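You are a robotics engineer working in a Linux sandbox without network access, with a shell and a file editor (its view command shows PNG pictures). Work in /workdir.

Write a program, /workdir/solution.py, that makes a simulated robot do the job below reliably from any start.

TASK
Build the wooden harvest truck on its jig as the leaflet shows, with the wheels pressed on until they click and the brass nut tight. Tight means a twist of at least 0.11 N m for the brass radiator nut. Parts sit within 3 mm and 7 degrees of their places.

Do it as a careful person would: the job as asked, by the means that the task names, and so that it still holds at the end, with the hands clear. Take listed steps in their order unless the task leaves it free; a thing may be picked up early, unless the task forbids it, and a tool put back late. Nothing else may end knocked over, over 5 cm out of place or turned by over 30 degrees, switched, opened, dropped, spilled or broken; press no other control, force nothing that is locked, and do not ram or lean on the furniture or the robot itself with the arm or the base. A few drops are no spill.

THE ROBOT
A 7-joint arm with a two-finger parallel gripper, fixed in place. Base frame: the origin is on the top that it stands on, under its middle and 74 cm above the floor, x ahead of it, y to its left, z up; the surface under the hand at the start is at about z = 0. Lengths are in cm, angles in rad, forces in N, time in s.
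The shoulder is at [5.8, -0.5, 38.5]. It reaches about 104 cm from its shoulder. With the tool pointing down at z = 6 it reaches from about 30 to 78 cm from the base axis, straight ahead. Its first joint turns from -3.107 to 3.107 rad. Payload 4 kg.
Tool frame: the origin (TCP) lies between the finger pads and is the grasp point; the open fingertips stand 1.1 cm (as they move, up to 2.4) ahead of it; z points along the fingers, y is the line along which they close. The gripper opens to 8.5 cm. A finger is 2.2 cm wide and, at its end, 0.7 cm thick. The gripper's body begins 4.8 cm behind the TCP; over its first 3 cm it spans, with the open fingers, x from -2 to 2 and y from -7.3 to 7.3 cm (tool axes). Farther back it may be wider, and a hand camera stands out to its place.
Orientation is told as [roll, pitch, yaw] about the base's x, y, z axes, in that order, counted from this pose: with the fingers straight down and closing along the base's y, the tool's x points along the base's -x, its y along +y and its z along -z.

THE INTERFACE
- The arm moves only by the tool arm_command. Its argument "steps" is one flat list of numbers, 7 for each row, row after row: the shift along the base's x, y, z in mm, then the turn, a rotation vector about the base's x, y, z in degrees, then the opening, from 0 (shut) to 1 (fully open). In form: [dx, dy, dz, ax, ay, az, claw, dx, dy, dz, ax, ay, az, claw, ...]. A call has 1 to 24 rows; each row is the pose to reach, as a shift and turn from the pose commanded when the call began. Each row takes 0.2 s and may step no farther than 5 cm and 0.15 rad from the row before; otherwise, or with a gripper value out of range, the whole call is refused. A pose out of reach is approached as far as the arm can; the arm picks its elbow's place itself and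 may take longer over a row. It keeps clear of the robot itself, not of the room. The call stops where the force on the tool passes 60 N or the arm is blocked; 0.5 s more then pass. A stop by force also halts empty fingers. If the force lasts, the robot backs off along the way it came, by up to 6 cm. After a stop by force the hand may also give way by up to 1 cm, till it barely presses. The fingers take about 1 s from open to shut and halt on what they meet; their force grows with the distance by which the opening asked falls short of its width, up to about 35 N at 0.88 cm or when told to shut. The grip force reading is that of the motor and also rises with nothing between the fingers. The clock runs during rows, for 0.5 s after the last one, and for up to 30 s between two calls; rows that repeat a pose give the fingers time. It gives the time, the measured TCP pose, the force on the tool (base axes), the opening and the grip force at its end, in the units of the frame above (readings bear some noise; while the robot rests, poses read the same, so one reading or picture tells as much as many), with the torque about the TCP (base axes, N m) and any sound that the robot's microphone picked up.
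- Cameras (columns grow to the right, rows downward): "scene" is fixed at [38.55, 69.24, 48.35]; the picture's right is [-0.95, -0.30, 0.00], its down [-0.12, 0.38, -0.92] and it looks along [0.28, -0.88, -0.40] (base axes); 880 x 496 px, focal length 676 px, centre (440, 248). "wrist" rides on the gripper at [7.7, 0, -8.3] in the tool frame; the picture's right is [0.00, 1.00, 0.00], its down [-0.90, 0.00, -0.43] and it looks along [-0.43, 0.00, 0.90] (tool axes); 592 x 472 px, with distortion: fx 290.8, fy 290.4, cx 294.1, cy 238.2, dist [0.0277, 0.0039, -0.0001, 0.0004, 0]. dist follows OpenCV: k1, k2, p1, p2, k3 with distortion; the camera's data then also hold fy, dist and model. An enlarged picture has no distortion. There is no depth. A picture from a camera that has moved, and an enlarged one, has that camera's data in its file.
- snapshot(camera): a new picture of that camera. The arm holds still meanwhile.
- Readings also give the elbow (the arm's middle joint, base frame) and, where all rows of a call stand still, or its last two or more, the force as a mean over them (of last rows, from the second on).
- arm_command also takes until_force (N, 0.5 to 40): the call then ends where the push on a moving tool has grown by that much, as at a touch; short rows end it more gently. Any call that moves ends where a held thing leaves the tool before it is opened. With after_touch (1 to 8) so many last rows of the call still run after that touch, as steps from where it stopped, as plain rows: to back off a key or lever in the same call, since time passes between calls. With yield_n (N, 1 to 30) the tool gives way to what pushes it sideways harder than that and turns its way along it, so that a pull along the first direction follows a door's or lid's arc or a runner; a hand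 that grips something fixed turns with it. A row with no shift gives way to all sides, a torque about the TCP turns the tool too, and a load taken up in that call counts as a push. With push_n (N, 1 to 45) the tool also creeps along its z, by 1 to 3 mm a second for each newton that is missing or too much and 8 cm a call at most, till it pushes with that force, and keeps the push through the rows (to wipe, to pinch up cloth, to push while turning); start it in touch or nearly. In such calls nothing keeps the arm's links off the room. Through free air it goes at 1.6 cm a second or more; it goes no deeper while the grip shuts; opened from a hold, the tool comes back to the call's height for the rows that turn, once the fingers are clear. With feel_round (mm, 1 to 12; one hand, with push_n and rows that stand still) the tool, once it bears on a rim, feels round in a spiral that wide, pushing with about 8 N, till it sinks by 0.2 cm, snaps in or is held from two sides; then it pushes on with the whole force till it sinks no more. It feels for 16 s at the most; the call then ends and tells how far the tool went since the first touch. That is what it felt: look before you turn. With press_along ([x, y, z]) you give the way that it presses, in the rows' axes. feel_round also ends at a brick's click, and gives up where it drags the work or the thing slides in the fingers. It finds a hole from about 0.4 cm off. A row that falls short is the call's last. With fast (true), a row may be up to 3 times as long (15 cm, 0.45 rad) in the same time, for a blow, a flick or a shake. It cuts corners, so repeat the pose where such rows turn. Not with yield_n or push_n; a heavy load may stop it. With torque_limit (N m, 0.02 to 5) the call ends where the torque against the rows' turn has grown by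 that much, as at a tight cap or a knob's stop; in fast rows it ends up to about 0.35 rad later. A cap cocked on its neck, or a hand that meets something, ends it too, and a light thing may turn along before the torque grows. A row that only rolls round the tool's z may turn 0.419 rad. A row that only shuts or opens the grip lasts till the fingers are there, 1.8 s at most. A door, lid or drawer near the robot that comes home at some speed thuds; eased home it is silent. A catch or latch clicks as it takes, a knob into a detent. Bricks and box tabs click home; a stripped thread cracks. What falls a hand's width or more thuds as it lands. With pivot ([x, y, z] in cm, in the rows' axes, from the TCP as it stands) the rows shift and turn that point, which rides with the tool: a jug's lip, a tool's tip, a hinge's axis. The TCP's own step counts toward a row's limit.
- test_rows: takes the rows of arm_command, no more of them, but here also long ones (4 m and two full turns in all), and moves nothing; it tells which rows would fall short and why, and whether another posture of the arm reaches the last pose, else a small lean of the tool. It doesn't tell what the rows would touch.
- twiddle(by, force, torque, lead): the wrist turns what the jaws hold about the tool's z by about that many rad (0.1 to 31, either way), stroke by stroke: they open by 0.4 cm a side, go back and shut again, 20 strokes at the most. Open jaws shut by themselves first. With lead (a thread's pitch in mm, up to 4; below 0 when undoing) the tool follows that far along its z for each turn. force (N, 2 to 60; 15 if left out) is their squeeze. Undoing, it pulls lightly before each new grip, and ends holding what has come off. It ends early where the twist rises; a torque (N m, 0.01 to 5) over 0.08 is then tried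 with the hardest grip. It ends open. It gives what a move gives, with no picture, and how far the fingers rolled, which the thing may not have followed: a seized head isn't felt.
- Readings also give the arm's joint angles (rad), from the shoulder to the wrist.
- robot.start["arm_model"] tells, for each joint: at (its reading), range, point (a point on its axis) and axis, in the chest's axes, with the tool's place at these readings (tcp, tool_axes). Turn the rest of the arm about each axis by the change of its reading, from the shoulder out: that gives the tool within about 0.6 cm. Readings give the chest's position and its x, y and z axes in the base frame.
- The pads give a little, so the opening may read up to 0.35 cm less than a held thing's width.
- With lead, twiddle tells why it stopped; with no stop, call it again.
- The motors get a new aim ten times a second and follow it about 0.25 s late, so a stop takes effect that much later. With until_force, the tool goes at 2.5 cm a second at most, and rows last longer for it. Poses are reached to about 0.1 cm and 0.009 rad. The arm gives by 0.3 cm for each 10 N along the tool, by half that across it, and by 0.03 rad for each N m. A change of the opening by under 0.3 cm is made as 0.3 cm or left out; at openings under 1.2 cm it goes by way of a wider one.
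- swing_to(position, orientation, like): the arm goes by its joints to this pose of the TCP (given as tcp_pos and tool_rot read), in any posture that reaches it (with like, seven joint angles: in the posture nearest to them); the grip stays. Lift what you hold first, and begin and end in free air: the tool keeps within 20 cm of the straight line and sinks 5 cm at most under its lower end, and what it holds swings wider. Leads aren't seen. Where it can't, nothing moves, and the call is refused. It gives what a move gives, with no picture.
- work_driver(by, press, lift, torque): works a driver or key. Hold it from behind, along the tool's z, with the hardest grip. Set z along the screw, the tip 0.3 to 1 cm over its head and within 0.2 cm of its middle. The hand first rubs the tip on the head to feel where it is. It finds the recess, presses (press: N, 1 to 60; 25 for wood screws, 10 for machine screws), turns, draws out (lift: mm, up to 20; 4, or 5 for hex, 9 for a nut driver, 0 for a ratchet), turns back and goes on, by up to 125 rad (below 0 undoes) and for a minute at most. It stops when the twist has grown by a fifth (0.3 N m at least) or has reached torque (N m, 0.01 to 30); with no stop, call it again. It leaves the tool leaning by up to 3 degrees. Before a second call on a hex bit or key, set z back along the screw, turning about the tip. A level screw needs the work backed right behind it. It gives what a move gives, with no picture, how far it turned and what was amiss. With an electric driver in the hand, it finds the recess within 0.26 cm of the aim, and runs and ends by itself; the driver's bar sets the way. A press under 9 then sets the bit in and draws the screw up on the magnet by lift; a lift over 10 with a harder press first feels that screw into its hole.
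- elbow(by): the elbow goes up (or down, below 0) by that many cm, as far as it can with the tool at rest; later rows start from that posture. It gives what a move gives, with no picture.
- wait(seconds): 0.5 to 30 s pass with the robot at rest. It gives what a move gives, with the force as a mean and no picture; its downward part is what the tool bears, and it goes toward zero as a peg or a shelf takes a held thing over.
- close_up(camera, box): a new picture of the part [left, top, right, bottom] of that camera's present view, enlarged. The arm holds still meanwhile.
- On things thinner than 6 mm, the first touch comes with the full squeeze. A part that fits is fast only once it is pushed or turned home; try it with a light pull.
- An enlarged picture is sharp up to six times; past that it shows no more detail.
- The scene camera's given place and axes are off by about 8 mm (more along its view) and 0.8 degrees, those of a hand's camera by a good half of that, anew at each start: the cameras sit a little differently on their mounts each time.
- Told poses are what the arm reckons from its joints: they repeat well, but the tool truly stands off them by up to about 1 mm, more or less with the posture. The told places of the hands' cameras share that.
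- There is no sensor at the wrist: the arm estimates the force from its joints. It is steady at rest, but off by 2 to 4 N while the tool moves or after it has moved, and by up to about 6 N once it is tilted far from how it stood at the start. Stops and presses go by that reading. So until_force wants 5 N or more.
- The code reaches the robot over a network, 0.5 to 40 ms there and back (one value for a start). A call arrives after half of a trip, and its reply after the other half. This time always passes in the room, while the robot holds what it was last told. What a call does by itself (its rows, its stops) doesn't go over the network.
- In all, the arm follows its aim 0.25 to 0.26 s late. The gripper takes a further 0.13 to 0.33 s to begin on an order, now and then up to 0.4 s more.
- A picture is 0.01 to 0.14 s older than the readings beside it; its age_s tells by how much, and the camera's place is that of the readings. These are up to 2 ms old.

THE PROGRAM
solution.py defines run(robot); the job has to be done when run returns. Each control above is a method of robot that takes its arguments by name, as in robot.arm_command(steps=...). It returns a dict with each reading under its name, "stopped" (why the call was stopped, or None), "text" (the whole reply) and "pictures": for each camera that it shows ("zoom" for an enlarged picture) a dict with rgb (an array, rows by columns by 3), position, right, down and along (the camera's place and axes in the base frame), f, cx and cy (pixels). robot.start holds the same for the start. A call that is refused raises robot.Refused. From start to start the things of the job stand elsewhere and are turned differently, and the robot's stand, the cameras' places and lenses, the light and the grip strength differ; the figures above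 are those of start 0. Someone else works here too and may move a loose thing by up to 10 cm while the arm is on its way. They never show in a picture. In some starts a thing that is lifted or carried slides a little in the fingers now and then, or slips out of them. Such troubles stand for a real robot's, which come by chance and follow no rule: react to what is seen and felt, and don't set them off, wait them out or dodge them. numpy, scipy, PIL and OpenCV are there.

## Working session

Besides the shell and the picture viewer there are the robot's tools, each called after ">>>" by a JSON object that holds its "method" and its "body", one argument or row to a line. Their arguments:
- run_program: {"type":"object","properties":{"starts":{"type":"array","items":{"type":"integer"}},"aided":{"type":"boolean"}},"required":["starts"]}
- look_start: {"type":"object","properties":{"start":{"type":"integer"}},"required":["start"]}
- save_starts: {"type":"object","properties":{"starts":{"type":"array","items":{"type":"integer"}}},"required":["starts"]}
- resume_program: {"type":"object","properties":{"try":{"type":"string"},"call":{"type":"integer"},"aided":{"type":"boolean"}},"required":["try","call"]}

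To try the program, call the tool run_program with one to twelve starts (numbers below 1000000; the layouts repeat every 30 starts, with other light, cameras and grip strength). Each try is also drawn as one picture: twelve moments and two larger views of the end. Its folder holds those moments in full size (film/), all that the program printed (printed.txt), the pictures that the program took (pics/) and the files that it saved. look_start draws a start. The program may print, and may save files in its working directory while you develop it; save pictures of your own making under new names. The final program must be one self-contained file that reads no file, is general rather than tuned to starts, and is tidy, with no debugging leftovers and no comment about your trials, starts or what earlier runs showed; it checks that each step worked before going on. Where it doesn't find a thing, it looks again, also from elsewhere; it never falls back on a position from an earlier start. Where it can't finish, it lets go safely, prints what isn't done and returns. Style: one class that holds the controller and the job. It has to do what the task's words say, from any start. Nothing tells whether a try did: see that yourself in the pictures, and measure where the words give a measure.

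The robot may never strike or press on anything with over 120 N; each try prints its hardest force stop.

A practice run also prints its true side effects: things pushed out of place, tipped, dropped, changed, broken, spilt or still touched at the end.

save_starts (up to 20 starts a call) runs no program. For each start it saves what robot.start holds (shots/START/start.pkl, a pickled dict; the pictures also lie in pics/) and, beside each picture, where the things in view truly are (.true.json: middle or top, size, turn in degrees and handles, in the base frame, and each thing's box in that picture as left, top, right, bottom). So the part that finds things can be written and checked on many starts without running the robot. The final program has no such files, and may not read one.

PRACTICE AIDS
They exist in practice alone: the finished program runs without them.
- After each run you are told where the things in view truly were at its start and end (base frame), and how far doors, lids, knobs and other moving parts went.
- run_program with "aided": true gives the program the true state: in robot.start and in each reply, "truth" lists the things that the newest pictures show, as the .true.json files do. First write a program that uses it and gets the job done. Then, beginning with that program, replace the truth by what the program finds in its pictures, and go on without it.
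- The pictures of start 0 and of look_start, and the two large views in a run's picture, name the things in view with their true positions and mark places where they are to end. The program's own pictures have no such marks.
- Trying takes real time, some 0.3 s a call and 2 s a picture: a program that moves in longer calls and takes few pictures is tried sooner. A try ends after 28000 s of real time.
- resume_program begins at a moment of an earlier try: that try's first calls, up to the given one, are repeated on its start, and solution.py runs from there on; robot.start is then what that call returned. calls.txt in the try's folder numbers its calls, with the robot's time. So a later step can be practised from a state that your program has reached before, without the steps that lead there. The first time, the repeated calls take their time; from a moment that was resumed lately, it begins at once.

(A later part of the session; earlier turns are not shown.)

```bash
cd /workdir && wc -l dev/src/*.py && cat dev/build.sh && cat dev/src/10_head.py dev/src/20_parts.py dev/src/30_arm.py
```

```text
  246 dev/src/10_head.py
  217 dev/src/20_parts.py
  183 dev/src/30_arm.py
  123 dev/src/40_vision.py
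  197 dev/src/45_find.py
  116 dev/src/47_survey.py
  177 dev/src/50_plan.py
  300 dev/src/60_job.py
 1559 total
#!/bin/bash
# usage: build.sh [extra dev file appended instead of the plain run()]
cd /workdir
cat dev/src/*.py > dev/full.py
if [ -n "$1" ]; then cat dev/full.py "$@" > solution.py; else cp dev/full.py solution.py; fi
"""Builds the wooden harvest truck on its jig, in the order of the leaflet.

Lengths are in cm and poses are 4 x 4 matrices. Parts are located by fitting their outlines to
pictures of the hand camera, which is first calibrated on the holes in the chassis.
"""
from contextlib import suppress
from heapq import heappop, heappush
from itertools import product
from types import SimpleNamespace

import cv2
import numpy as np
from scipy.ndimage import gaussian_filter
from scipy.optimize import least_squares
from scipy.spatial.transform import Rotation

inv, norm, pi = np.linalg.inv, np.linalg.norm, np.pi


# Geometry.

def frame(at=(0, 0, 0), turn=(0, 0, 0)):
    """The pose with this origin and this rotation vector."""
    pose = np.eye(4)
    pose[:3, :3] = Rotation.from_rotvec(turn).as_matrix()
    pose[:3, 3] = at
    return pose


def about(axis, angle):
    """The turn about one of the axes, or a stack of them for an array of angles."""
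    pose = np.tile(np.eye(4), np.shape(angle) + (1, 1))
    a, b = (axis + 1) % 3, (axis + 2) % 3
    pose[..., a, a] = pose[..., b, b] = np.cos(angle)
    pose[..., b, a], pose[..., a, b] = np.sin(angle), -np.sin(angle)
    return pose


def shifted(pose, shift):
    """The pose moved by a shift along the outer axes; either may be a stack."""
    offset = np.zeros(np.shape(shift)[:-1] + (4, 4))
    offset[..., :3, 3] = shift
    return pose + offset


def flat(x=0.0, y=0.0, z=0.0, yaw=0.0):
    """An upright pose."""
    return shifted(about(2, yaw), (x, y, z))


def apply(pose, points):
    """The points, given in the frame of a pose (or of each pose of a stack), in the outer frame."""
    origin = pose[..., None, :3, 3] if pose.ndim > 2 else pose[:3, 3]
    return np.asarray(points, float) @ np.swapaxes(pose[..., :3, :3], -1, -2) + origin


def turn_between(a, b):
    """The rotation vector, in the outer axes, that turns pose a into pose b."""
    return Rotation.from_matrix(b[:3, :3] @ a[:3, :3].T).as_rotvec()


def heading(pose):
    return np.arctan2(pose[1, 0], pose[0, 0])


def wrapped(angle):
    return (angle + pi) % (2 * pi) - pi


def rounded(corners, radius):
    """Points whose hull is that of the corners, grown by the radius."""
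    around, up = np.meshgrid(np.arange(16) * pi / 8, np.linspace(-pi / 2, pi / 2, 9))
    ball = np.stack([np.cos(around) * np.cos(up), np.sin(around) * np.cos(up), np.sin(up)], -1)
    points = np.asarray(corners, float)[:, None] + radius * ball.reshape(-1, 3)
    return np.unique(points.reshape(-1, 3).round(6), axis=0)


def block(low, high, radius=0.0):
    """Points of a box, with rounded edges if a radius is given."""
    corners = np.array(list(product(*zip(np.add(low, radius), np.subtract(high, radius)))))
    return rounded(corners, radius) if radius else corners


def turned(profile, at=(0, 0, 0), axis=2, count=40):
    """Points of a turned piece, from (radius, height) pairs along one of the axes."""
    angle = np.arange(count) * 2 * pi / count
    rings = [np.c_[r * np.cos(angle), r * np.sin(angle), np.full(count, h)] for r, h in profile]
    return np.roll(np.concatenate(rings), axis - 2, axis=1) + at


def box(low, high):
    """A solid box, as its pose and half sizes."""
    return flat(*np.add(low, high) / 2), np.subtract(high, low) / 2


def drum(radius, half_length, at, axis=2):
    """A solid cylinder along y or z, as its pose, radius and half length."""
    return flat(*at) @ about(0, (2 - axis) * pi / 2), np.array([radius, half_length])


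def placed(pose, solids):
    return [(pose @ place, half) for place, half in solids]


def clearance(centres, radii, solids):
    """The least gap between the solids and each set of balls in a stack, up to 3 cm."""
    gap = np.full(len(centres), 3.0)
    low, high = (centres - radii[:, None]).min(1), (centres + radii[:, None]).max(1)
    for pose, half in solids:
        reach = np.abs(pose[:3, :3]) @ half[[0, -2, -1]] + 3
        near = ((low < pose[:3, 3] + reach) & (high > pose[:3, 3] - reach)).all(1)
        local = np.abs((centres[near] - pose[:3, 3]) @ pose[:3, :3])
        if len(half) == 2:
            local = np.stack([np.hypot(local[..., 0], local[..., 1]), local[..., 2]], -1)
        out = local - half
        distance = norm(np.maximum(out, 0), axis=-1) + np.minimum(out.max(-1), 0)
        gap[near] = np.minimum(gap[near], (distance - radii).min(-1))
    return gap


def hand_gap(poses, balls, solids):
    """The least gap between the solids and the balls (x, y, z, radius) that ride on each pose of a stack."""
    return clearance(apply(poses, balls[:, :3]), balls[:, 3], solids)


def hidden(eye, points, solids):
    """Which of the points lie behind one of the solids, seen from the eye."""
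    covered = np.zeros(len(points), bool)
    for pose, half in solids:
        origin = (eye - pose[:3, 3]) @ pose[:3, :3]
        ways = (points - eye) @ pose[:3, :3] + 1e-9
        a, b = (half[[0, -2, -1]] - origin) / ways, (-half[[0, -2, -1]] - origin) / ways
        enter, leave = np.minimum(a, b).max(1).clip(0), np.maximum(a, b).min(1).clip(None, 1)
        inside = enter < leave
        if len(half) == 2:
            nearest = np.clip(-ways[:, :2] @ origin[:2] / (ways[:, :2] ** 2).sum(1), enter, leave)
            inside &= norm(origin[:2] + nearest[:, None] * ways[:, :2], axis=1) < half[0]
        covered |= inside
    return covered


def grown(solids, by):
    return [(pose, half + by) for pose, half in solids]


# The robot.

UP = np.array([0.0, 0.0, 1.0])
TOOL_DOWN = np.diag([-1.0, 1.0, -1.0, 1.0])
FULL_OPENING, SPARE, RELEASE = 8.5, 1.1, 0.55
SHOULDER = np.array([6.0, 0.0, 38.5])
UPPER_ARM, FOREARM, HAND = 42.08, 31.43, 30.95
SHOULDER_OFFSET, ELBOW_OFFSET = -1.17, 1.28
JOINT_LOW = np.array([-3.05, -2.2, -3.05, 0.2, -3.05, -2.04, -3.05])
JOINT_HIGH = np.array([3.05, 2.2, 3.05, 2.53, 3.05, 2.04, 3.05])
CAMERA_TILT = 0.445
CAMERA = flat(7.7, 0, -8.3) @ about(1, -CAMERA_TILT) @ about(2, pi / 2)
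SWIVELS = np.array([0, 0.3, -0.3, 0.6, -0.6, 1.0, -1.0, -1.35])
MAST = [drum(2.8, 36, (-5, 17.5, 46)), box((-8, 12, 79), (4, 26, 92))]
STAND = MAST + [box((-10.5, -13.5, 6.5), (12.7, 21.5, 10.5)), drum(10, 3.5, (0, 0, 3.5)),
                drum(4.5, 1, (-5, 17.5, 11)), drum(6.5, 17, (6, 0, 27))]


def fingertip(width):
    """How far the fingertips stand ahead of the TCP at this opening."""
    return np.sqrt(5.75 ** 2 - (width / 2 - 0.55) ** 2) - 3.3


def hand_balls(width):
    """Balls (x, y, z, radius) that fill the hand at this opening, in the tool frame."""
    tip, inner = fingertip(width), width / 2
    pad = [(x, inner + y, tip - z, 0.1) for x, y, z in product((-1, 0, 1), (0.1, 0.65), (0.1, 0.9, 1.8, 2.7, 3.65))]
    back = [(x, inner + 0.95, tip - z, 0.5) for x, z in product((-0.4, 0.4), (1.1, 2.0, 3.0))]
    swing = np.array([inner - 0.55, tip + 3.3])
    links = [(x, 1.32 + share * swing[0], -7.7 + share * swing[1], 0.65)
             for x, share in product((-1.35, 0, 1.35), (0.4, 0.7, 1.0))]
    outer = [(0, inner + 1.7, tip - 4.2, 1.1), (0, inner + 2, tip - 6.2, 1.3), (0, 5.3, -7.5, 2)]
    finger = np.array(pad + back + links + outer)
    palm = [(x, y, -6, 1.2) for x, y in product((-1, 1), (-1.2, 1.2))]
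    body = [(0, 0, -10.5, 4.3), (0, 0, -15, 5.1), (0, 0, -20, 5.1), (0, 0, -25, 5.3), (0, 0, -HAND, 6.5),
            (-4.8, -1, -8.9, 2), (-4.8, 1, -8.9, 2), (-4.8, 0, -11.5, 2.4), (8.3, 0, -9.8, 2.9),
            (6.3, -3, -15.5, 3), (6.3, 0, -15.5, 3), (6.3, 3, -15.5, 3)]
    return np.concatenate([finger, finger * [1, -1, 1, 1], palm, body])


def hand_solids(width):
    """What of the hand may block its camera's view at this opening, in the tool frame."""
    tip, inner = fingertip(width), width / 2
    link = flat(0, 1.32, -7.7) @ about(0, -np.arctan2(inner - 0.55, tip + 3.3))
    finger = [box((-1.2, inner - 0.04, tip - 3.9), (1.2, inner + 0.9, tip + 0.1)),
              box((-1.4, inner + 0.5, tip - 5), (1.4, inner + 1.7, tip - 0.2))]
    finger += placed(link, [box((-2.05, -0.55, 0), (2.05, 4, 6.4))])
    return finger + placed(about(2, pi), finger) + [box((-2.2, -3, -9), (2.2, 3, -4.5))]


def arm_frames(joints):
    """The poses of the elbow and of the tool for a stack of joint angles."""
    q = np.moveaxis(joints, -1, 0)
    upper = flat(*SHOULDER) @ about(2, q[0]) @ about(1, q[1]) @ flat(y=SHOULDER_OFFSET) @ about(2, -q[2])
    elbow = upper @ flat(0, ELBOW_OFFSET, UPPER_ARM) @ about(1, q[3])
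    wrist = elbow @ flat(z=FOREARM) @ about(2, -q[4]) @ about(1, q[5]) @ about(2, -q[6])
    return elbow, wrist @ flat(z=HAND, yaw=pi)


def arm_joints(poses, swivel):
    """Joint angles for a stack of tool poses with the third joint given; NaN where out of reach."""
    x, y, z = np.moveaxis(poses[..., :3, 3] - HAND * poses[..., :3, 2] - SHOULDER, -1, 0)
    cos, sin = np.cos(swivel), np.sin(swivel)
    a, b = 2 * UPPER_ARM * FOREARM, -2 * SHOULDER_OFFSET * FOREARM * sin
    c = (x * x + y * y + z * z - UPPER_ARM ** 2 - FOREARM ** 2 - SHOULDER_OFFSET ** 2 - ELBOW_OFFSET ** 2
         - 2 * SHOULDER_OFFSET * ELBOW_OFFSET * cos)
    with np.errstate(invalid='ignore'):
        bend = np.arctan2(b, a) + np.arccos(c / np.hypot(a, b))
        ahead = cos * FOREARM * np.sin(bend) + sin * ELBOW_OFFSET
        aside = cos * ELBOW_OFFSET - sin * FOREARM * np.sin(bend) + SHOULDER_OFFSET
        out = np.sqrt(x * x + y * y - aside * aside)
    turn = np.arctan2(y, x) - np.arctan2(aside, out)
    lean = np.arctan2(out, z) - np.arctan2(ahead, UPPER_ARM + FOREARM * np.cos(bend))
    forearm = about(2, turn) @ about(1, lean) @ about(2, -swivel) @ about(1, bend)
    wrist = np.swapaxes(forearm, -1, -2) @ poses @ about(2, pi)
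    side = np.where(wrist[..., 0, 2] < -0.7 * np.abs(wrist[..., 1, 2]), -1, 1)
    return np.stack([turn, lean, np.broadcast_to(swivel, turn.shape), bend,
                     -np.arctan2(side * wrist[..., 1, 2], side * wrist[..., 0, 2]),
                     side * np.arccos(np.clip(wrist[..., 2, 2], -1, 1)),
                     -np.arctan2(side * wrist[..., 2, 1], -side * wrist[..., 2, 0])], -1)


def mast_gap(joints):
    """The gap between the arm's links and the mast of the stand, for each posture of a stack."""
    elbow = arm_frames(joints)[0]
    upper = np.linspace(SHOULDER, elbow[:, :3, 3], 9, axis=1)[:, 3:]
    links = np.concatenate([upper, apply(elbow, np.outer(np.linspace(0, FOREARM, 7), UP))], 1)
    return clearance(links, np.full(13, 4.7), MAST)


def strain(joints):
    """How awkward each posture of a stack is; infinite where the arm cannot take it."""
    room = np.minimum(joints - JOINT_LOW, JOINT_HIGH - joints)
    cost = np.abs(joints[..., 2]) + 4 * (np.maximum(0.35 - room, 0) ** 2).sum(-1) / 0.35
    cost += 3 * np.maximum(0.3 - np.abs(joints[..., 5]), 0)
    cost = np.where((room > 0.04).all(-1), cost, np.inf)
    near = np.isfinite(cost) & ((joints[..., 0] > 0.7) | (joints[..., 1] < 0.2))
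    gap = mast_gap(joints[near])
    cost[near] += np.where(gap > 0.5, 0.3 * (3 - gap), np.inf)
    return cost


# The work. An outline is a set of points with, for a flat mark, the way that it faces. A colour is
# the range of log(red / green), log(blue / green) and log(brightness), less those of the table.

TINTS = np.float32([[1, 0, 1 / 3], [-1, -1, 1 / 3], [0, 1, 1 / 3]])
TILTS = np.radians(np.arange(-64, 65, 8))
ONCE, TWICE, ROUND = about(2, [0]), about(2, [0, pi]), about(2, np.arange(24) * pi / 12)
CUBE = np.array([frame(turn=turn) for turn in Rotation.create_group('O').as_rotvec()])
BOTH, ACROSS = (0, pi), (pi / 2, -pi / 2)
MAKESHIFT, TABLE_SLACK = 4.0, 0.35


def body(points):
    return np.asarray(points, float), None


def mark(corners, facing):
    corners = np.asarray(corners, float)
    return np.concatenate(np.linspace(corners, np.roll(corners, 1, 0), 12)), np.asarray(facing, float)


def top(half_x, half_y, z, x=0.0):
    return mark([(x + a * half_x, b * half_y, z) for a, b in ((1, 1), (1, -1), (-1, -1), (-1, 1))], UP)


def ring(radius, at, axis=2, side=1):
    return turned([(radius, 0)], at, axis), side * np.eye(3)[axis]


def holes(*places):
    return [ring(0.34, (x, 0, 0), side=-1) for x in places]


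def pegs(spacing):
    return [body(turned([(0.3, -0.05), (0.3, -0.86), (0.16, -1.1)], (x, 0, 0), count=16)) for x in (spacing, -spacing)]


def peg_solids(spacing):
    return [drum(0.3, 0.55, (x, 0, -0.55)) for x in (spacing, -spacing)]


def grips(width, low, lead, spots=(0,), yaws=(0,), cost=0.0):
    """Grips from above, as (tool pose in the frame of a part, width, cost), that reach down to the height low.

    The fingers close along y, turned by each of the yaws; they bear on the spots across that line,
    about lead behind their tips, and are tilted about it in every way.
    """
    return [(about(2, yaw) @ flat(spot - lead * np.sin(tilt), 0, low + 1.1 * abs(np.sin(tilt))) @ about(1, tilt)
             @ TOOL_DOWN @ flat(z=-fingertip(width)), width, cost + 0.3 * abs(spot) + abs(tilt))
            for yaw, spot, tilt in product(yaws, spots, TILTS)]


def makeshift_grips(hull, skin, axes, yaws):
    """Grips from every side that close along the y of these axes, for a part that has fallen over."""
    hull, skin = apply(inv(axes), hull), apply(inv(axes), skin)
    low, high = hull.min(0), hull.max(0)
    faces = [hull[np.abs(hull[:, 1] - end[1]) < 0.011] for end in (low, high)]
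    first, last = np.max([face.min(0) for face in faces], 0), np.min([face.max(0) for face in faces], 0)
    face = np.array(list(product(np.linspace(first[0], last[0], 15), [0], np.linspace(first[2], last[2], 15))))
    width, found = high[1] - low[1], []
    for tilt in np.arange(24) * pi / 12 if width < FULL_OPENING - 0.4 else ():
        hand = flat(*(low + high) / 2) @ about(1, tilt)
        x, _, z = apply(inv(hand), face).T
        floors = [(hand[axis, :3] * side, apply(inv(hand), skin)) for axis, side in product((0, 2), (1, -1))]
        for aside in np.linspace(x.min() - 0.7, x.max() + 0.7, 9)[1:-1] if np.ptp(x) > 3 else np.linspace(x.min() - 0.8, x.max() + 0.8, 7):
            near = z[np.abs(x - aside) < 0.9].min()
            depths = [near + bite for bite in (0.5, 1.0, 1.8)]
            depths += [((points @ down).max() - 0.12 - aside * down[0] - 1.1 * abs(down[0])) / down[2] for down, points in floors if down[2] > 0.4]
            for depth in depths:
                bite = np.minimum(1.1 - np.abs(x - aside), depth - z)
                if bite.max() > 0.2 and depth - near < 3.5:
                    lever = np.hypot(x[bite > 0].mean(), z[bite > 0].mean())
                    cost = MAKESHIFT + 4 * max(0.7 - bite.max(), 0) + 0.4 * lever
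< truncated lines 335-383 >
...e(36) * pi / 18) for turn in TWICE]), (0, 1.5, 0), 0,
    [grips(5.0, -1.75, 1.75, (0.4, -0.4), ACROSS[:1]), grips(5.0, -0.9, 0.9, (0.4, -0.4), ACROSS[:1], cost=1.5)])
CAB = kind(
    'cab', TEAL,
    [body(rounded([(x, y, z) for y in (-2.58, 2.58) for x, z in
                   ((-2.48, 0.3), (2.48, 0.3), (2.48, 6.28), (-1.5, 6.28), (-2.48, 3.7))], 0.32)),
     mark([(2.81, -1.6, 4.4), (2.81, 1.6, 4.4), (2.81, 1.6, 5.75), (2.81, -1.6, 5.75)], (1, 0, 0)),
     mark([(-2.72, -2.3, 4.1), (-2.72, 2.3, 4.1), (-1.93, 2.3, 6.1), (-1.93, -2.3, 6.1)], (-0.93, 0, 0.37))]
    + [mark([(x, 2.91 * side, z) for x, z in ((-2.08, 3.9), (-1.27, 5.9), (1.91, 5.9), (1.91, 3.9))], (0, side, 0))
       for side in (1, -1)] + holes(1.2, -1.2),
    [box((-2.8, -2.9, 0), (2.8, 2.9, 4.2)), box((-1.9, -2.9, 3), (2.8, 2.9, 6.6))], ONCE, (0, 0, 1.3), 0.5,
    [grips(5.8, 3.5, 1.2, (0, 1.2, -1.2), BOTH), grips(5.6, 1.2, 1.0, (1.6, -1.6), ACROSS, cost=1)])
GRILLE = kind(
    'grille', [(-0.15, 0.0), (0.08, 0.3), (-1.0, 0.3)],
    [body(block((-2.8, -0.4, 0), (2.8, 0.4, 3.2), 0.22)),
     mark([(x, 0.43, z) for x, z in ((-1.3, 0.35), (1.3, 0.35), (1.3, 2.77), (-1.3, 2.77))], (0, 1, 0))] + pegs(1.4)
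    + [body(turned([(0.57, 0.4), (0.5, 0.52), (0.3, 0.63)], (x, 0, 2.1), axis=1)) for x in (2.05, -2.05)],
    [box((-2.8, -0.4, 0), (2.8, 0.4, 3.2))] + peg_solids(1.4), ONCE, (0, 0, 1.1), 0.5,
    [grips(0.8, 0.8, 1.0, (0, 1.5, -1.5), BOTH), grips(5.6, 0.6, 1.0, (0,), ACROSS, cost=1)])
HOOD = kind(
    'hood', TEAL, [body(block((-3.2, -2.4, 0), (3.2, 2.4, 3.4), 0.72)), ring(0.34, (-1.2, 0, 3.4))] + holes(-1.2, 1.6),
    [(flat(z=1.7), np.array([2.9, 2.1, 1.4]) + bulge) for bulge in 0.3 * np.eye(3)], ONCE, (0, 0, 4.2), 0.6,
    [grips(4.8, 0.5, 1.0, (0, 1.3, -1.3), BOTH), grips(4.8, 1.2, 0.7, (0, 1.3, -1.3), BOTH, cost=0.6),
     grips(6.4, 0.8, 0.9, (0,), ACROSS, cost=0.8)])
NUT = kind(
    'nut', [(0.0, 0.35), (-1.7, -0.5), (-1.6, 0.2)],
    [body(turned([(1.036, 0), (1.036, 1.09), (0.8, 1.57)])), ring(0.8, (0, 0, 1.57))] + holes(0),
    [drum(1.04, 0.55, (0, 0, 0.55)), drum(0.8, 0.8, (0, 0, 0.8))], ROUND, (0, 0, 0.8), 0,
    [grips(2.08, 0.14, 0.4)])
BALE = kind(
    'bale', [(0.0, 0.14), (-0.65, -0.25), (-0.55, 0.3)],
    [body(block((-4, -1.9, 0), (4, 1.9, 1.6), 0.32)), ring(0.35, (2, 0, 1.6)), ring(0.35, (-2, 0, 1.6))],
    [box((-4, -1.9, 0), (4, 1.9, 1.6))], TWICE, (0, 0, 2.9), 0.6,
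    [grips(3.8, 0.14, 0.6, (0, 2.3, -2.3)), grips(8.0, 0.14, 0.6, (0,), ACROSS[:1], cost=2)])
SIDE = kind(
    'side', [(0.16, 0.42), (-0.55, -0.15), (-1.6, -0.2)],
    [body(block((-4.2, -0.19, 0), (4.2, 0.19, 2.8), 0.08)), top(4.18, 0.17, 2.77)]
    + [body(block((x - 0.35, -0.35, 0), (x + 0.35, 0.35, 2.8), 0.08)) for x in (-2.9, 0, 2.9)] + pegs(2.9),
    [box((-4.2, -0.19, 0), (4.2, 0.19, 2.8))] + [box((x - 0.35, -0.35, 0), (x + 0.35, 0.35, 2.8)) for x in (-2.9, 0, 2.9)]
    + peg_solids(2.9), TWICE, (0, 0, 1.1), 0.55, [grips(0.7, 1.25, 0.7, (0, 2.9, -2.9))], 0.85)
TAILGATE = kind(
    'tailgate', CREAM + SHADED_CREAM + ORANGE_RED,
    [body(block((-2.8, -0.35, 0), (2.8, 0.35, 2.6), 0.16)), top(2.78, 0.33, 2.52)] + pegs(1.2),
    [box((-2.8, -0.35, 0), (2.8, 0.35, 2.6))] + peg_solids(1.2), TWICE, (0, 0, 1.1), 0.55,
    [grips(0.7, 1.25, 0.6, (0, 1.5, -1.5)), grips(5.6, 0.5, 0.9, (0,), ACROSS[:1], cost=0.6)])
ORANGE, WHITE = (
    kind(name, colour,
         [body(turned([(1.75 * (1 - abs(z) ** 3.33) ** 0.3, 1.525 * (1 + z)) for z in np.sin(np.linspace(-1.5, 1.5, 19))])),
          body(turned([(0.49, 3.02), (0.22, 3.9)])), ring(0.22, (0, 0, 3.9))] + holes(0),
         [drum(1.75, 0.9, (0, 0, 1.52)), drum(1.2, 1.52, (0, 0, 1.52)), drum(0.25, 0.45, (0, 0, 3.45))], ROUND, (0, 0, 1.3), 0.7,
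         [grips(3.55, 0.7, 0.8), grips(3.55, 1.2, 0.4, cost=1.5)], 0.92)
    for name, colour in (('orange pumpkin', ORANGE_RED), ('white pumpkin', PALE)))

# The frame of the chassis lies in the middle of its deck, with x toward the tailgate.
DECK_HEIGHT, THREAD = 4.2, 0.6
TIGHT, FIRM = 0.15, 0.25  # Twists for the nut, in N m.
PINS = [(-8.3, 4.2), (-5.5, 1.3), (-2.1, 1.3), (0.3, 1.3), (4.4, 2.9), (8.4, 2.9)]
AXLES = [(x, side) for side in (1, -1) for x in (-7.3, 6.9)]
CHASSIS = kind(
    'chassis', [(0.05, 0.2), (-0.12, 0.06), (-1.0, -0.3)],
    [top(11.7, 3, 0)]
    + [ring(0.29, (x, side * y, 0)) for x, y in ((-10.9, 1.4), (3.5, 2.45), (9.3, 2.45), (11.15, 1.2)) for side in (1, -1)]
    + [body(turned([(0.3, 0), (0.3, height - 0.24), (0.17, height)], (x, 0, 0), count=16)) for x, height in PINS],
    [box((-11.7, -3, -4.2), (11.7, 3, 0)), box((-2.2, -3.9, -4.2), (2.2, 3.9, -0.3)),
     box((-12.7, -1.6, -4.2), (12.7, 1.6, -0.3)), box((-15, -1.6, -4.2), (15, 1.6, -3.4))]
    + [drum(0.3, height / 2, (x, 0, height / 2)) for x, height in PINS]
    + [drum(0.3, 0.9, (x, 3.9 * side, -0.7), axis=1) for x, side in AXLES])
TABLE, WALL = box((-200, -200, -10), (200, 200, -DECK_HEIGHT)), box((-200, 44, -10), (200, 60, 200))
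KEEP_CLEAR = [box((-13, -7, -4), (13, 7, 5)), box((-200, -60, -10), (200, -22, 10))]
LEAFLET = kind(
    'leaflet', PALE, [mark([(-21, -9.65, 0.2), (21, -9.65, 0.2), (21, 3.7, 26.5), (-21, 3.7, 26.5)], (0, -0.89, 0.45))],
    [box((-21, -9.65, 0), (21, 9.65, 0.3)), (flat(0, -2.9, 13.3) @ about(0, -0.47), np.array([21, 0.2, 14.9]))])

# The racks, and where the parts stand in them.
WHEEL_SLOTS = [(WHEEL, flat(0, y, 3.3)) for y in (-6, -2, 2, 6)]
PANEL_SLOTS = [(part, flat(0, y, 1.8)) for part, y in ((GRILLE, 5.7), (TAILGATE, 1.9), (SIDE, -1.9), (SIDE, -5.7))]
WHEEL_RACK = kind('wheel rack', DARK, [top(3.2, 8.2, 1.3)], [box((-3.2, -8.2, 0), (3.2, 8.2, 1.3))], TWICE)
WHEEL_RACK.patches = [body(apply(slot, WHEEL.outlines[0][0])) for _, slot in WHEEL_SLOTS]
PANEL_RACK = kind('panel rack', [(0.06, 0.42), (-0.55, -0.07), (-1.6, 0.2)], [top(5.6, 7.5, 1.8)],
                  [box((-5.6, -7.5, 0), (5.6, 7.5, 1.8))])

# The leaflet's steps: each part, and its place in the frame of the chassis.
STEPS = [(WHEEL, flat(x, 4.1 * side, -0.7, 0 if side > 0 else pi)) for x, side in AXLES] + [
    (CAB, flat(-0.9)), (GRILLE, flat(-10.9, yaw=pi / 2)), (HOOD, flat(-7.1)), (NUT, flat(-8.3, 0, 3.4)),
    (BALE, flat(6.4)), (SIDE, flat(6.4, 2.45)), (SIDE, flat(6.4, -2.45)), (TAILGATE, flat(11.15, yaw=pi / 2)),
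    (ORANGE, flat(4.4, 0, 1.6)), (WHITE, flat(8.4, 0, 1.6))]

# How far a fit may be expected to move a pose: along x, y and z, then about them.
ON_TABLE = np.array([1, 1, 0.03, 0.003, 0.003, 0.5])
GRIPPED = np.array([0.04, 0.1, 0.04, 0.006, 0.015, 0.01])
SLID = np.array([0.03, 0.1, 0.3, 0.006, 0.015, 0.01])
LEVEL = np.array([1, 1, 0.5, 0.01, 0.01, 0.1])
NEARLY = np.array([0.1, 0.1, 0.1, 0.003, 0.003, 0.01])
SEATED = np.array([0.04, 0.04, 0.2, 0.03, 0.03, 0.05])
FREE = np.array([1, 1, 1, 0.4, 0.4, 0.4])


class Setback(Exception):
    """A step did not work out as planned."""


class NoWay(Setback):
    """The arm cannot get to a pose."""


class Impasse(Exception):
    """The job cannot be finished."""


class Part(SimpleNamespace):
    """A thing on the table: its kind, its pose and, once it is fitted, its place on the truck.

    A wheel that has clicked and a nut that is tight are fast.
    """

    __eq__ = object.__eq__
    place, lost, fast = None, False, False


class TruckBuilder:
    """Controls the robot and does the job."""

    def __init__(self, robot):
        self.robot = robot
        self.now = robot.start
        self.aimed = self.tool()
        self.claw = 1.0
        self.mount_error = np.eye(4)
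        self.chassis = None
        self.table_tint = np.zeros(3)
        self.screens = list(STAND)
        self.parts = []
        self.failed = []
        self.held = self.width = self.gripped = self.in_hand = self.leant = None

    # Moving the arm.

    def call(self, control, **arguments):
        try:
            self.now = getattr(self.robot, control)(**arguments)
        except self.robot.Refused as refusal:
            raise Setback(str(refusal))
        return self.now['stopped']

    def tool(self):
        pose = flat(*self.now['tcp_pos'])
        pose[:3, :3] = Rotation.from_euler('xyz', self.now['tool_rot']).as_matrix()
        return pose @ TOOL_DOWN

    def opening(self):
        return min(self.now['opening'], FULL_OPENING)

    def feel(self, pose, step=2.0, **options):
        """Moves the tool straight toward a pose, by rows of about this step; tells what stopped it."""
        start = self.aimed
        by, turn = pose[:3, 3] - start[:3, 3], turn_between(start, pose)
        count = int(np.clip(np.ceil(max(norm(by) / step, norm(turn) / 0.1)), 1, 24))
        rows = [[*10 * by * share, *np.degrees(turn) * share, self.claw] for share in np.arange(1, count + 1) / count]
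        stopped = self.call('arm_command', steps=np.ravel(rows).tolist(), **options)
        self.aimed = pose
        if stopped and "row's line" in stopped:
            self.aimed = shifted(pose, by * (self.tool() - pose)[:3, 3].dot(by) / by.dot(by))
        elif stopped or norm((self.tool() - pose)[:3, 3]) > 0.6:
            self.aimed = self.tool()
            stopped = stopped or 'the arm falls short'
        return stopped

    def move(self, pose, step=2.0, **options):
        """Moves the tool straight to a pose, through free air."""
        stopped = self.feel(pose, step, **options)
        if stopped:
            raise Setback(stopped)

    def open(self, width):
        self.claw = float(np.clip(width / FULL_OPENING, 0, 1))
        self.feel(self.aimed)

    def obstacles(self, but=(), table=True):
        """The solids of everything whose place is known."""
        fixed = [] if self.chassis is None else placed(self.chassis, [WALL] + [TABLE] * table + CHASSIS.solids)
        return fixed + self.screens + [solid for part in self.parts if part not in (self.held, *but) and not part.lost
                                       for solid in placed(part.pose, part.kind.solids)]

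    def load(self):
        """Balls that fill the hand and what it holds, in the tool frame."""
        balls = hand_balls(self.opening())
        if self.held:
            balls = np.r_[balls, np.c_[apply(self.in_hand, self.held.kind.skin), np.zeros(len(self.held.kind.skin))]]
        return balls

    def room(self, joints):
        """The gap between the room and the arm with its load, for each posture of a stack."""
        elbow, tool = arm_frames(joints)
        balls = self.load()
        centres = np.concatenate([apply(tool, balls[:, :3]), apply(elbow, np.outer([0, 10, 20], UP))], 1)
        return np.minimum(clearance(centres, np.r_[balls[:, 3], 5, 5, 5], self.obstacles()), mast_gap(joints) + 1)

    def posture(self, pose):
        """The easiest joint angles for a pose."""
        options = arm_joints(pose[None], SWIVELS)
        cost = strain(options) + 0.05 * np.abs(options - self.now['joint angles']).sum(1)
        cost[np.isfinite(cost)] += 5 * np.maximum(1 - self.room(options[np.isfinite(cost)]), 0)
        if np.isinf(cost.min()):
            raise NoWay('a pose is out of reach')
        return options[cost.argmin()]

    def way_is_clear(self, start, end):
        """Whether the joints can go straight from one posture to another."""
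        ends = arm_frames(np.array([start, end]))[1][:, :3, 3]
        count = int(norm(ends[1] - ends[0]) / 1.5 + np.abs(end - start).max() / 0.1) + 3
        joints = np.linspace(start, end, count)
        path = arm_frames(joints)[1][:, :3, 3]
        if norm(path - np.linspace(*ends, count), axis=1).max() > 14 or path[:, 2].min() < ends[:, 2].min() - 3:
            return False
        gap = self.room(joints)
        leeway = [gap[k] - 0.15 + 0.2 * norm(path - path[k], axis=1) for k in (0, -1)]
        return (gap >= np.minimum(2.0, np.minimum(*leeway))).all()

    def route(self, start, end):
        """The shortest clear chain of postures from start to end, by way of raised ones."""
        stops = []
        for joints in (start, end):
            pose = arm_frames(joints)[1]
            raised = [shifted(pose, way * far) for way in (UP, -pose[:3, 2]) for far in (4, 9, 18, 30)]
            stops += list(arm_joints(np.array(raised), joints[2]))
        for share, height in product((0.25, 0.5, 0.75), (10, 18, 36)):
            between = arm_frames(start + share * (end - start))[1]
            between[2, 3] = height
            stops.append(arm_joints(between, 0.0))
            if self.chassis is not None:
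                between[:2, 3] = (between[:2, 3] + self.chassis[:2, 3]) / 2
                stops.append(arm_joints(between, 0.0))
        stops = np.array(stops)[np.isfinite(strain(np.array(stops)))]
        stops = np.r_[[start, end], stops[self.room(stops) >= 2.0]]
        places = arm_frames(stops)[1][:, :3, 3]
        queue, reached = [(0.0, [0])], set()
        while queue:
            length, chain = heappop(queue)
            last = chain[-1]
            if last in reached or (last and not self.way_is_clear(stops[chain[-2]], stops[last])):
                continue
            if last == 1:
                return stops[chain[1:]]
            reached.add(last)
            legs = 10 + norm(places - places[last], axis=1) + 6 * np.abs(stops - stops[last]).max(1)
            for stop in set(range(len(stops))) - reached:
                heappush(queue, (length + legs[stop], chain + [stop]))
        raise NoWay('there is no clear way')

    def travel(self, pose):
        """Takes the tool to a pose in free air, round everything that is known."""
        route = self.route(np.array(self.now['joint angles']), self.posture(pose))
        for stop, joints in zip([*arm_frames(route[:-1])[1], pose], route):
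            self.swing(stop, joints)
        self.call('wait', seconds=0.5)

    def swing(self, pose, joints):
        """Goes by the joints to a pose and posture; a way that is refused is taken in halves, and at last by rows."""
        start = np.array(self.now['joint angles'])
        angles = Rotation.from_matrix((pose @ TOOL_DOWN)[:3, :3]).as_euler('xyz')
        try:
            stopped = self.call('swing_to', position=pose[:3, 3].tolist(), orientation=angles.tolist(), like=joints.tolist())
        except Setback:
            if np.abs(joints - start).max() < 0.15:
                return self.move(pose, until_force=10)
            self.swing(arm_frames((start + joints) / 2)[1], (start + joints) / 2)
            return self.swing(pose, joints)
        self.aimed = self.tool() if stopped else pose
        if stopped:
            raise Setback(stopped)

    def above(self, pose):
        """The lowest pose over this one at which the hand and its load are in free air."""
        poses = shifted(pose, np.outer(np.arange(1.5, 12, 0.75), UP))
        poses = poses[np.isfinite(strain(arm_joints(poses[:, None], SWIVELS)).min(1))]
        if not len(poses):
            raise NoWay('a pose is out of reach')
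        return poses[np.minimum(hand_gap(poses, self.load(), self.obstacles()), 2.3).argmax()]
```

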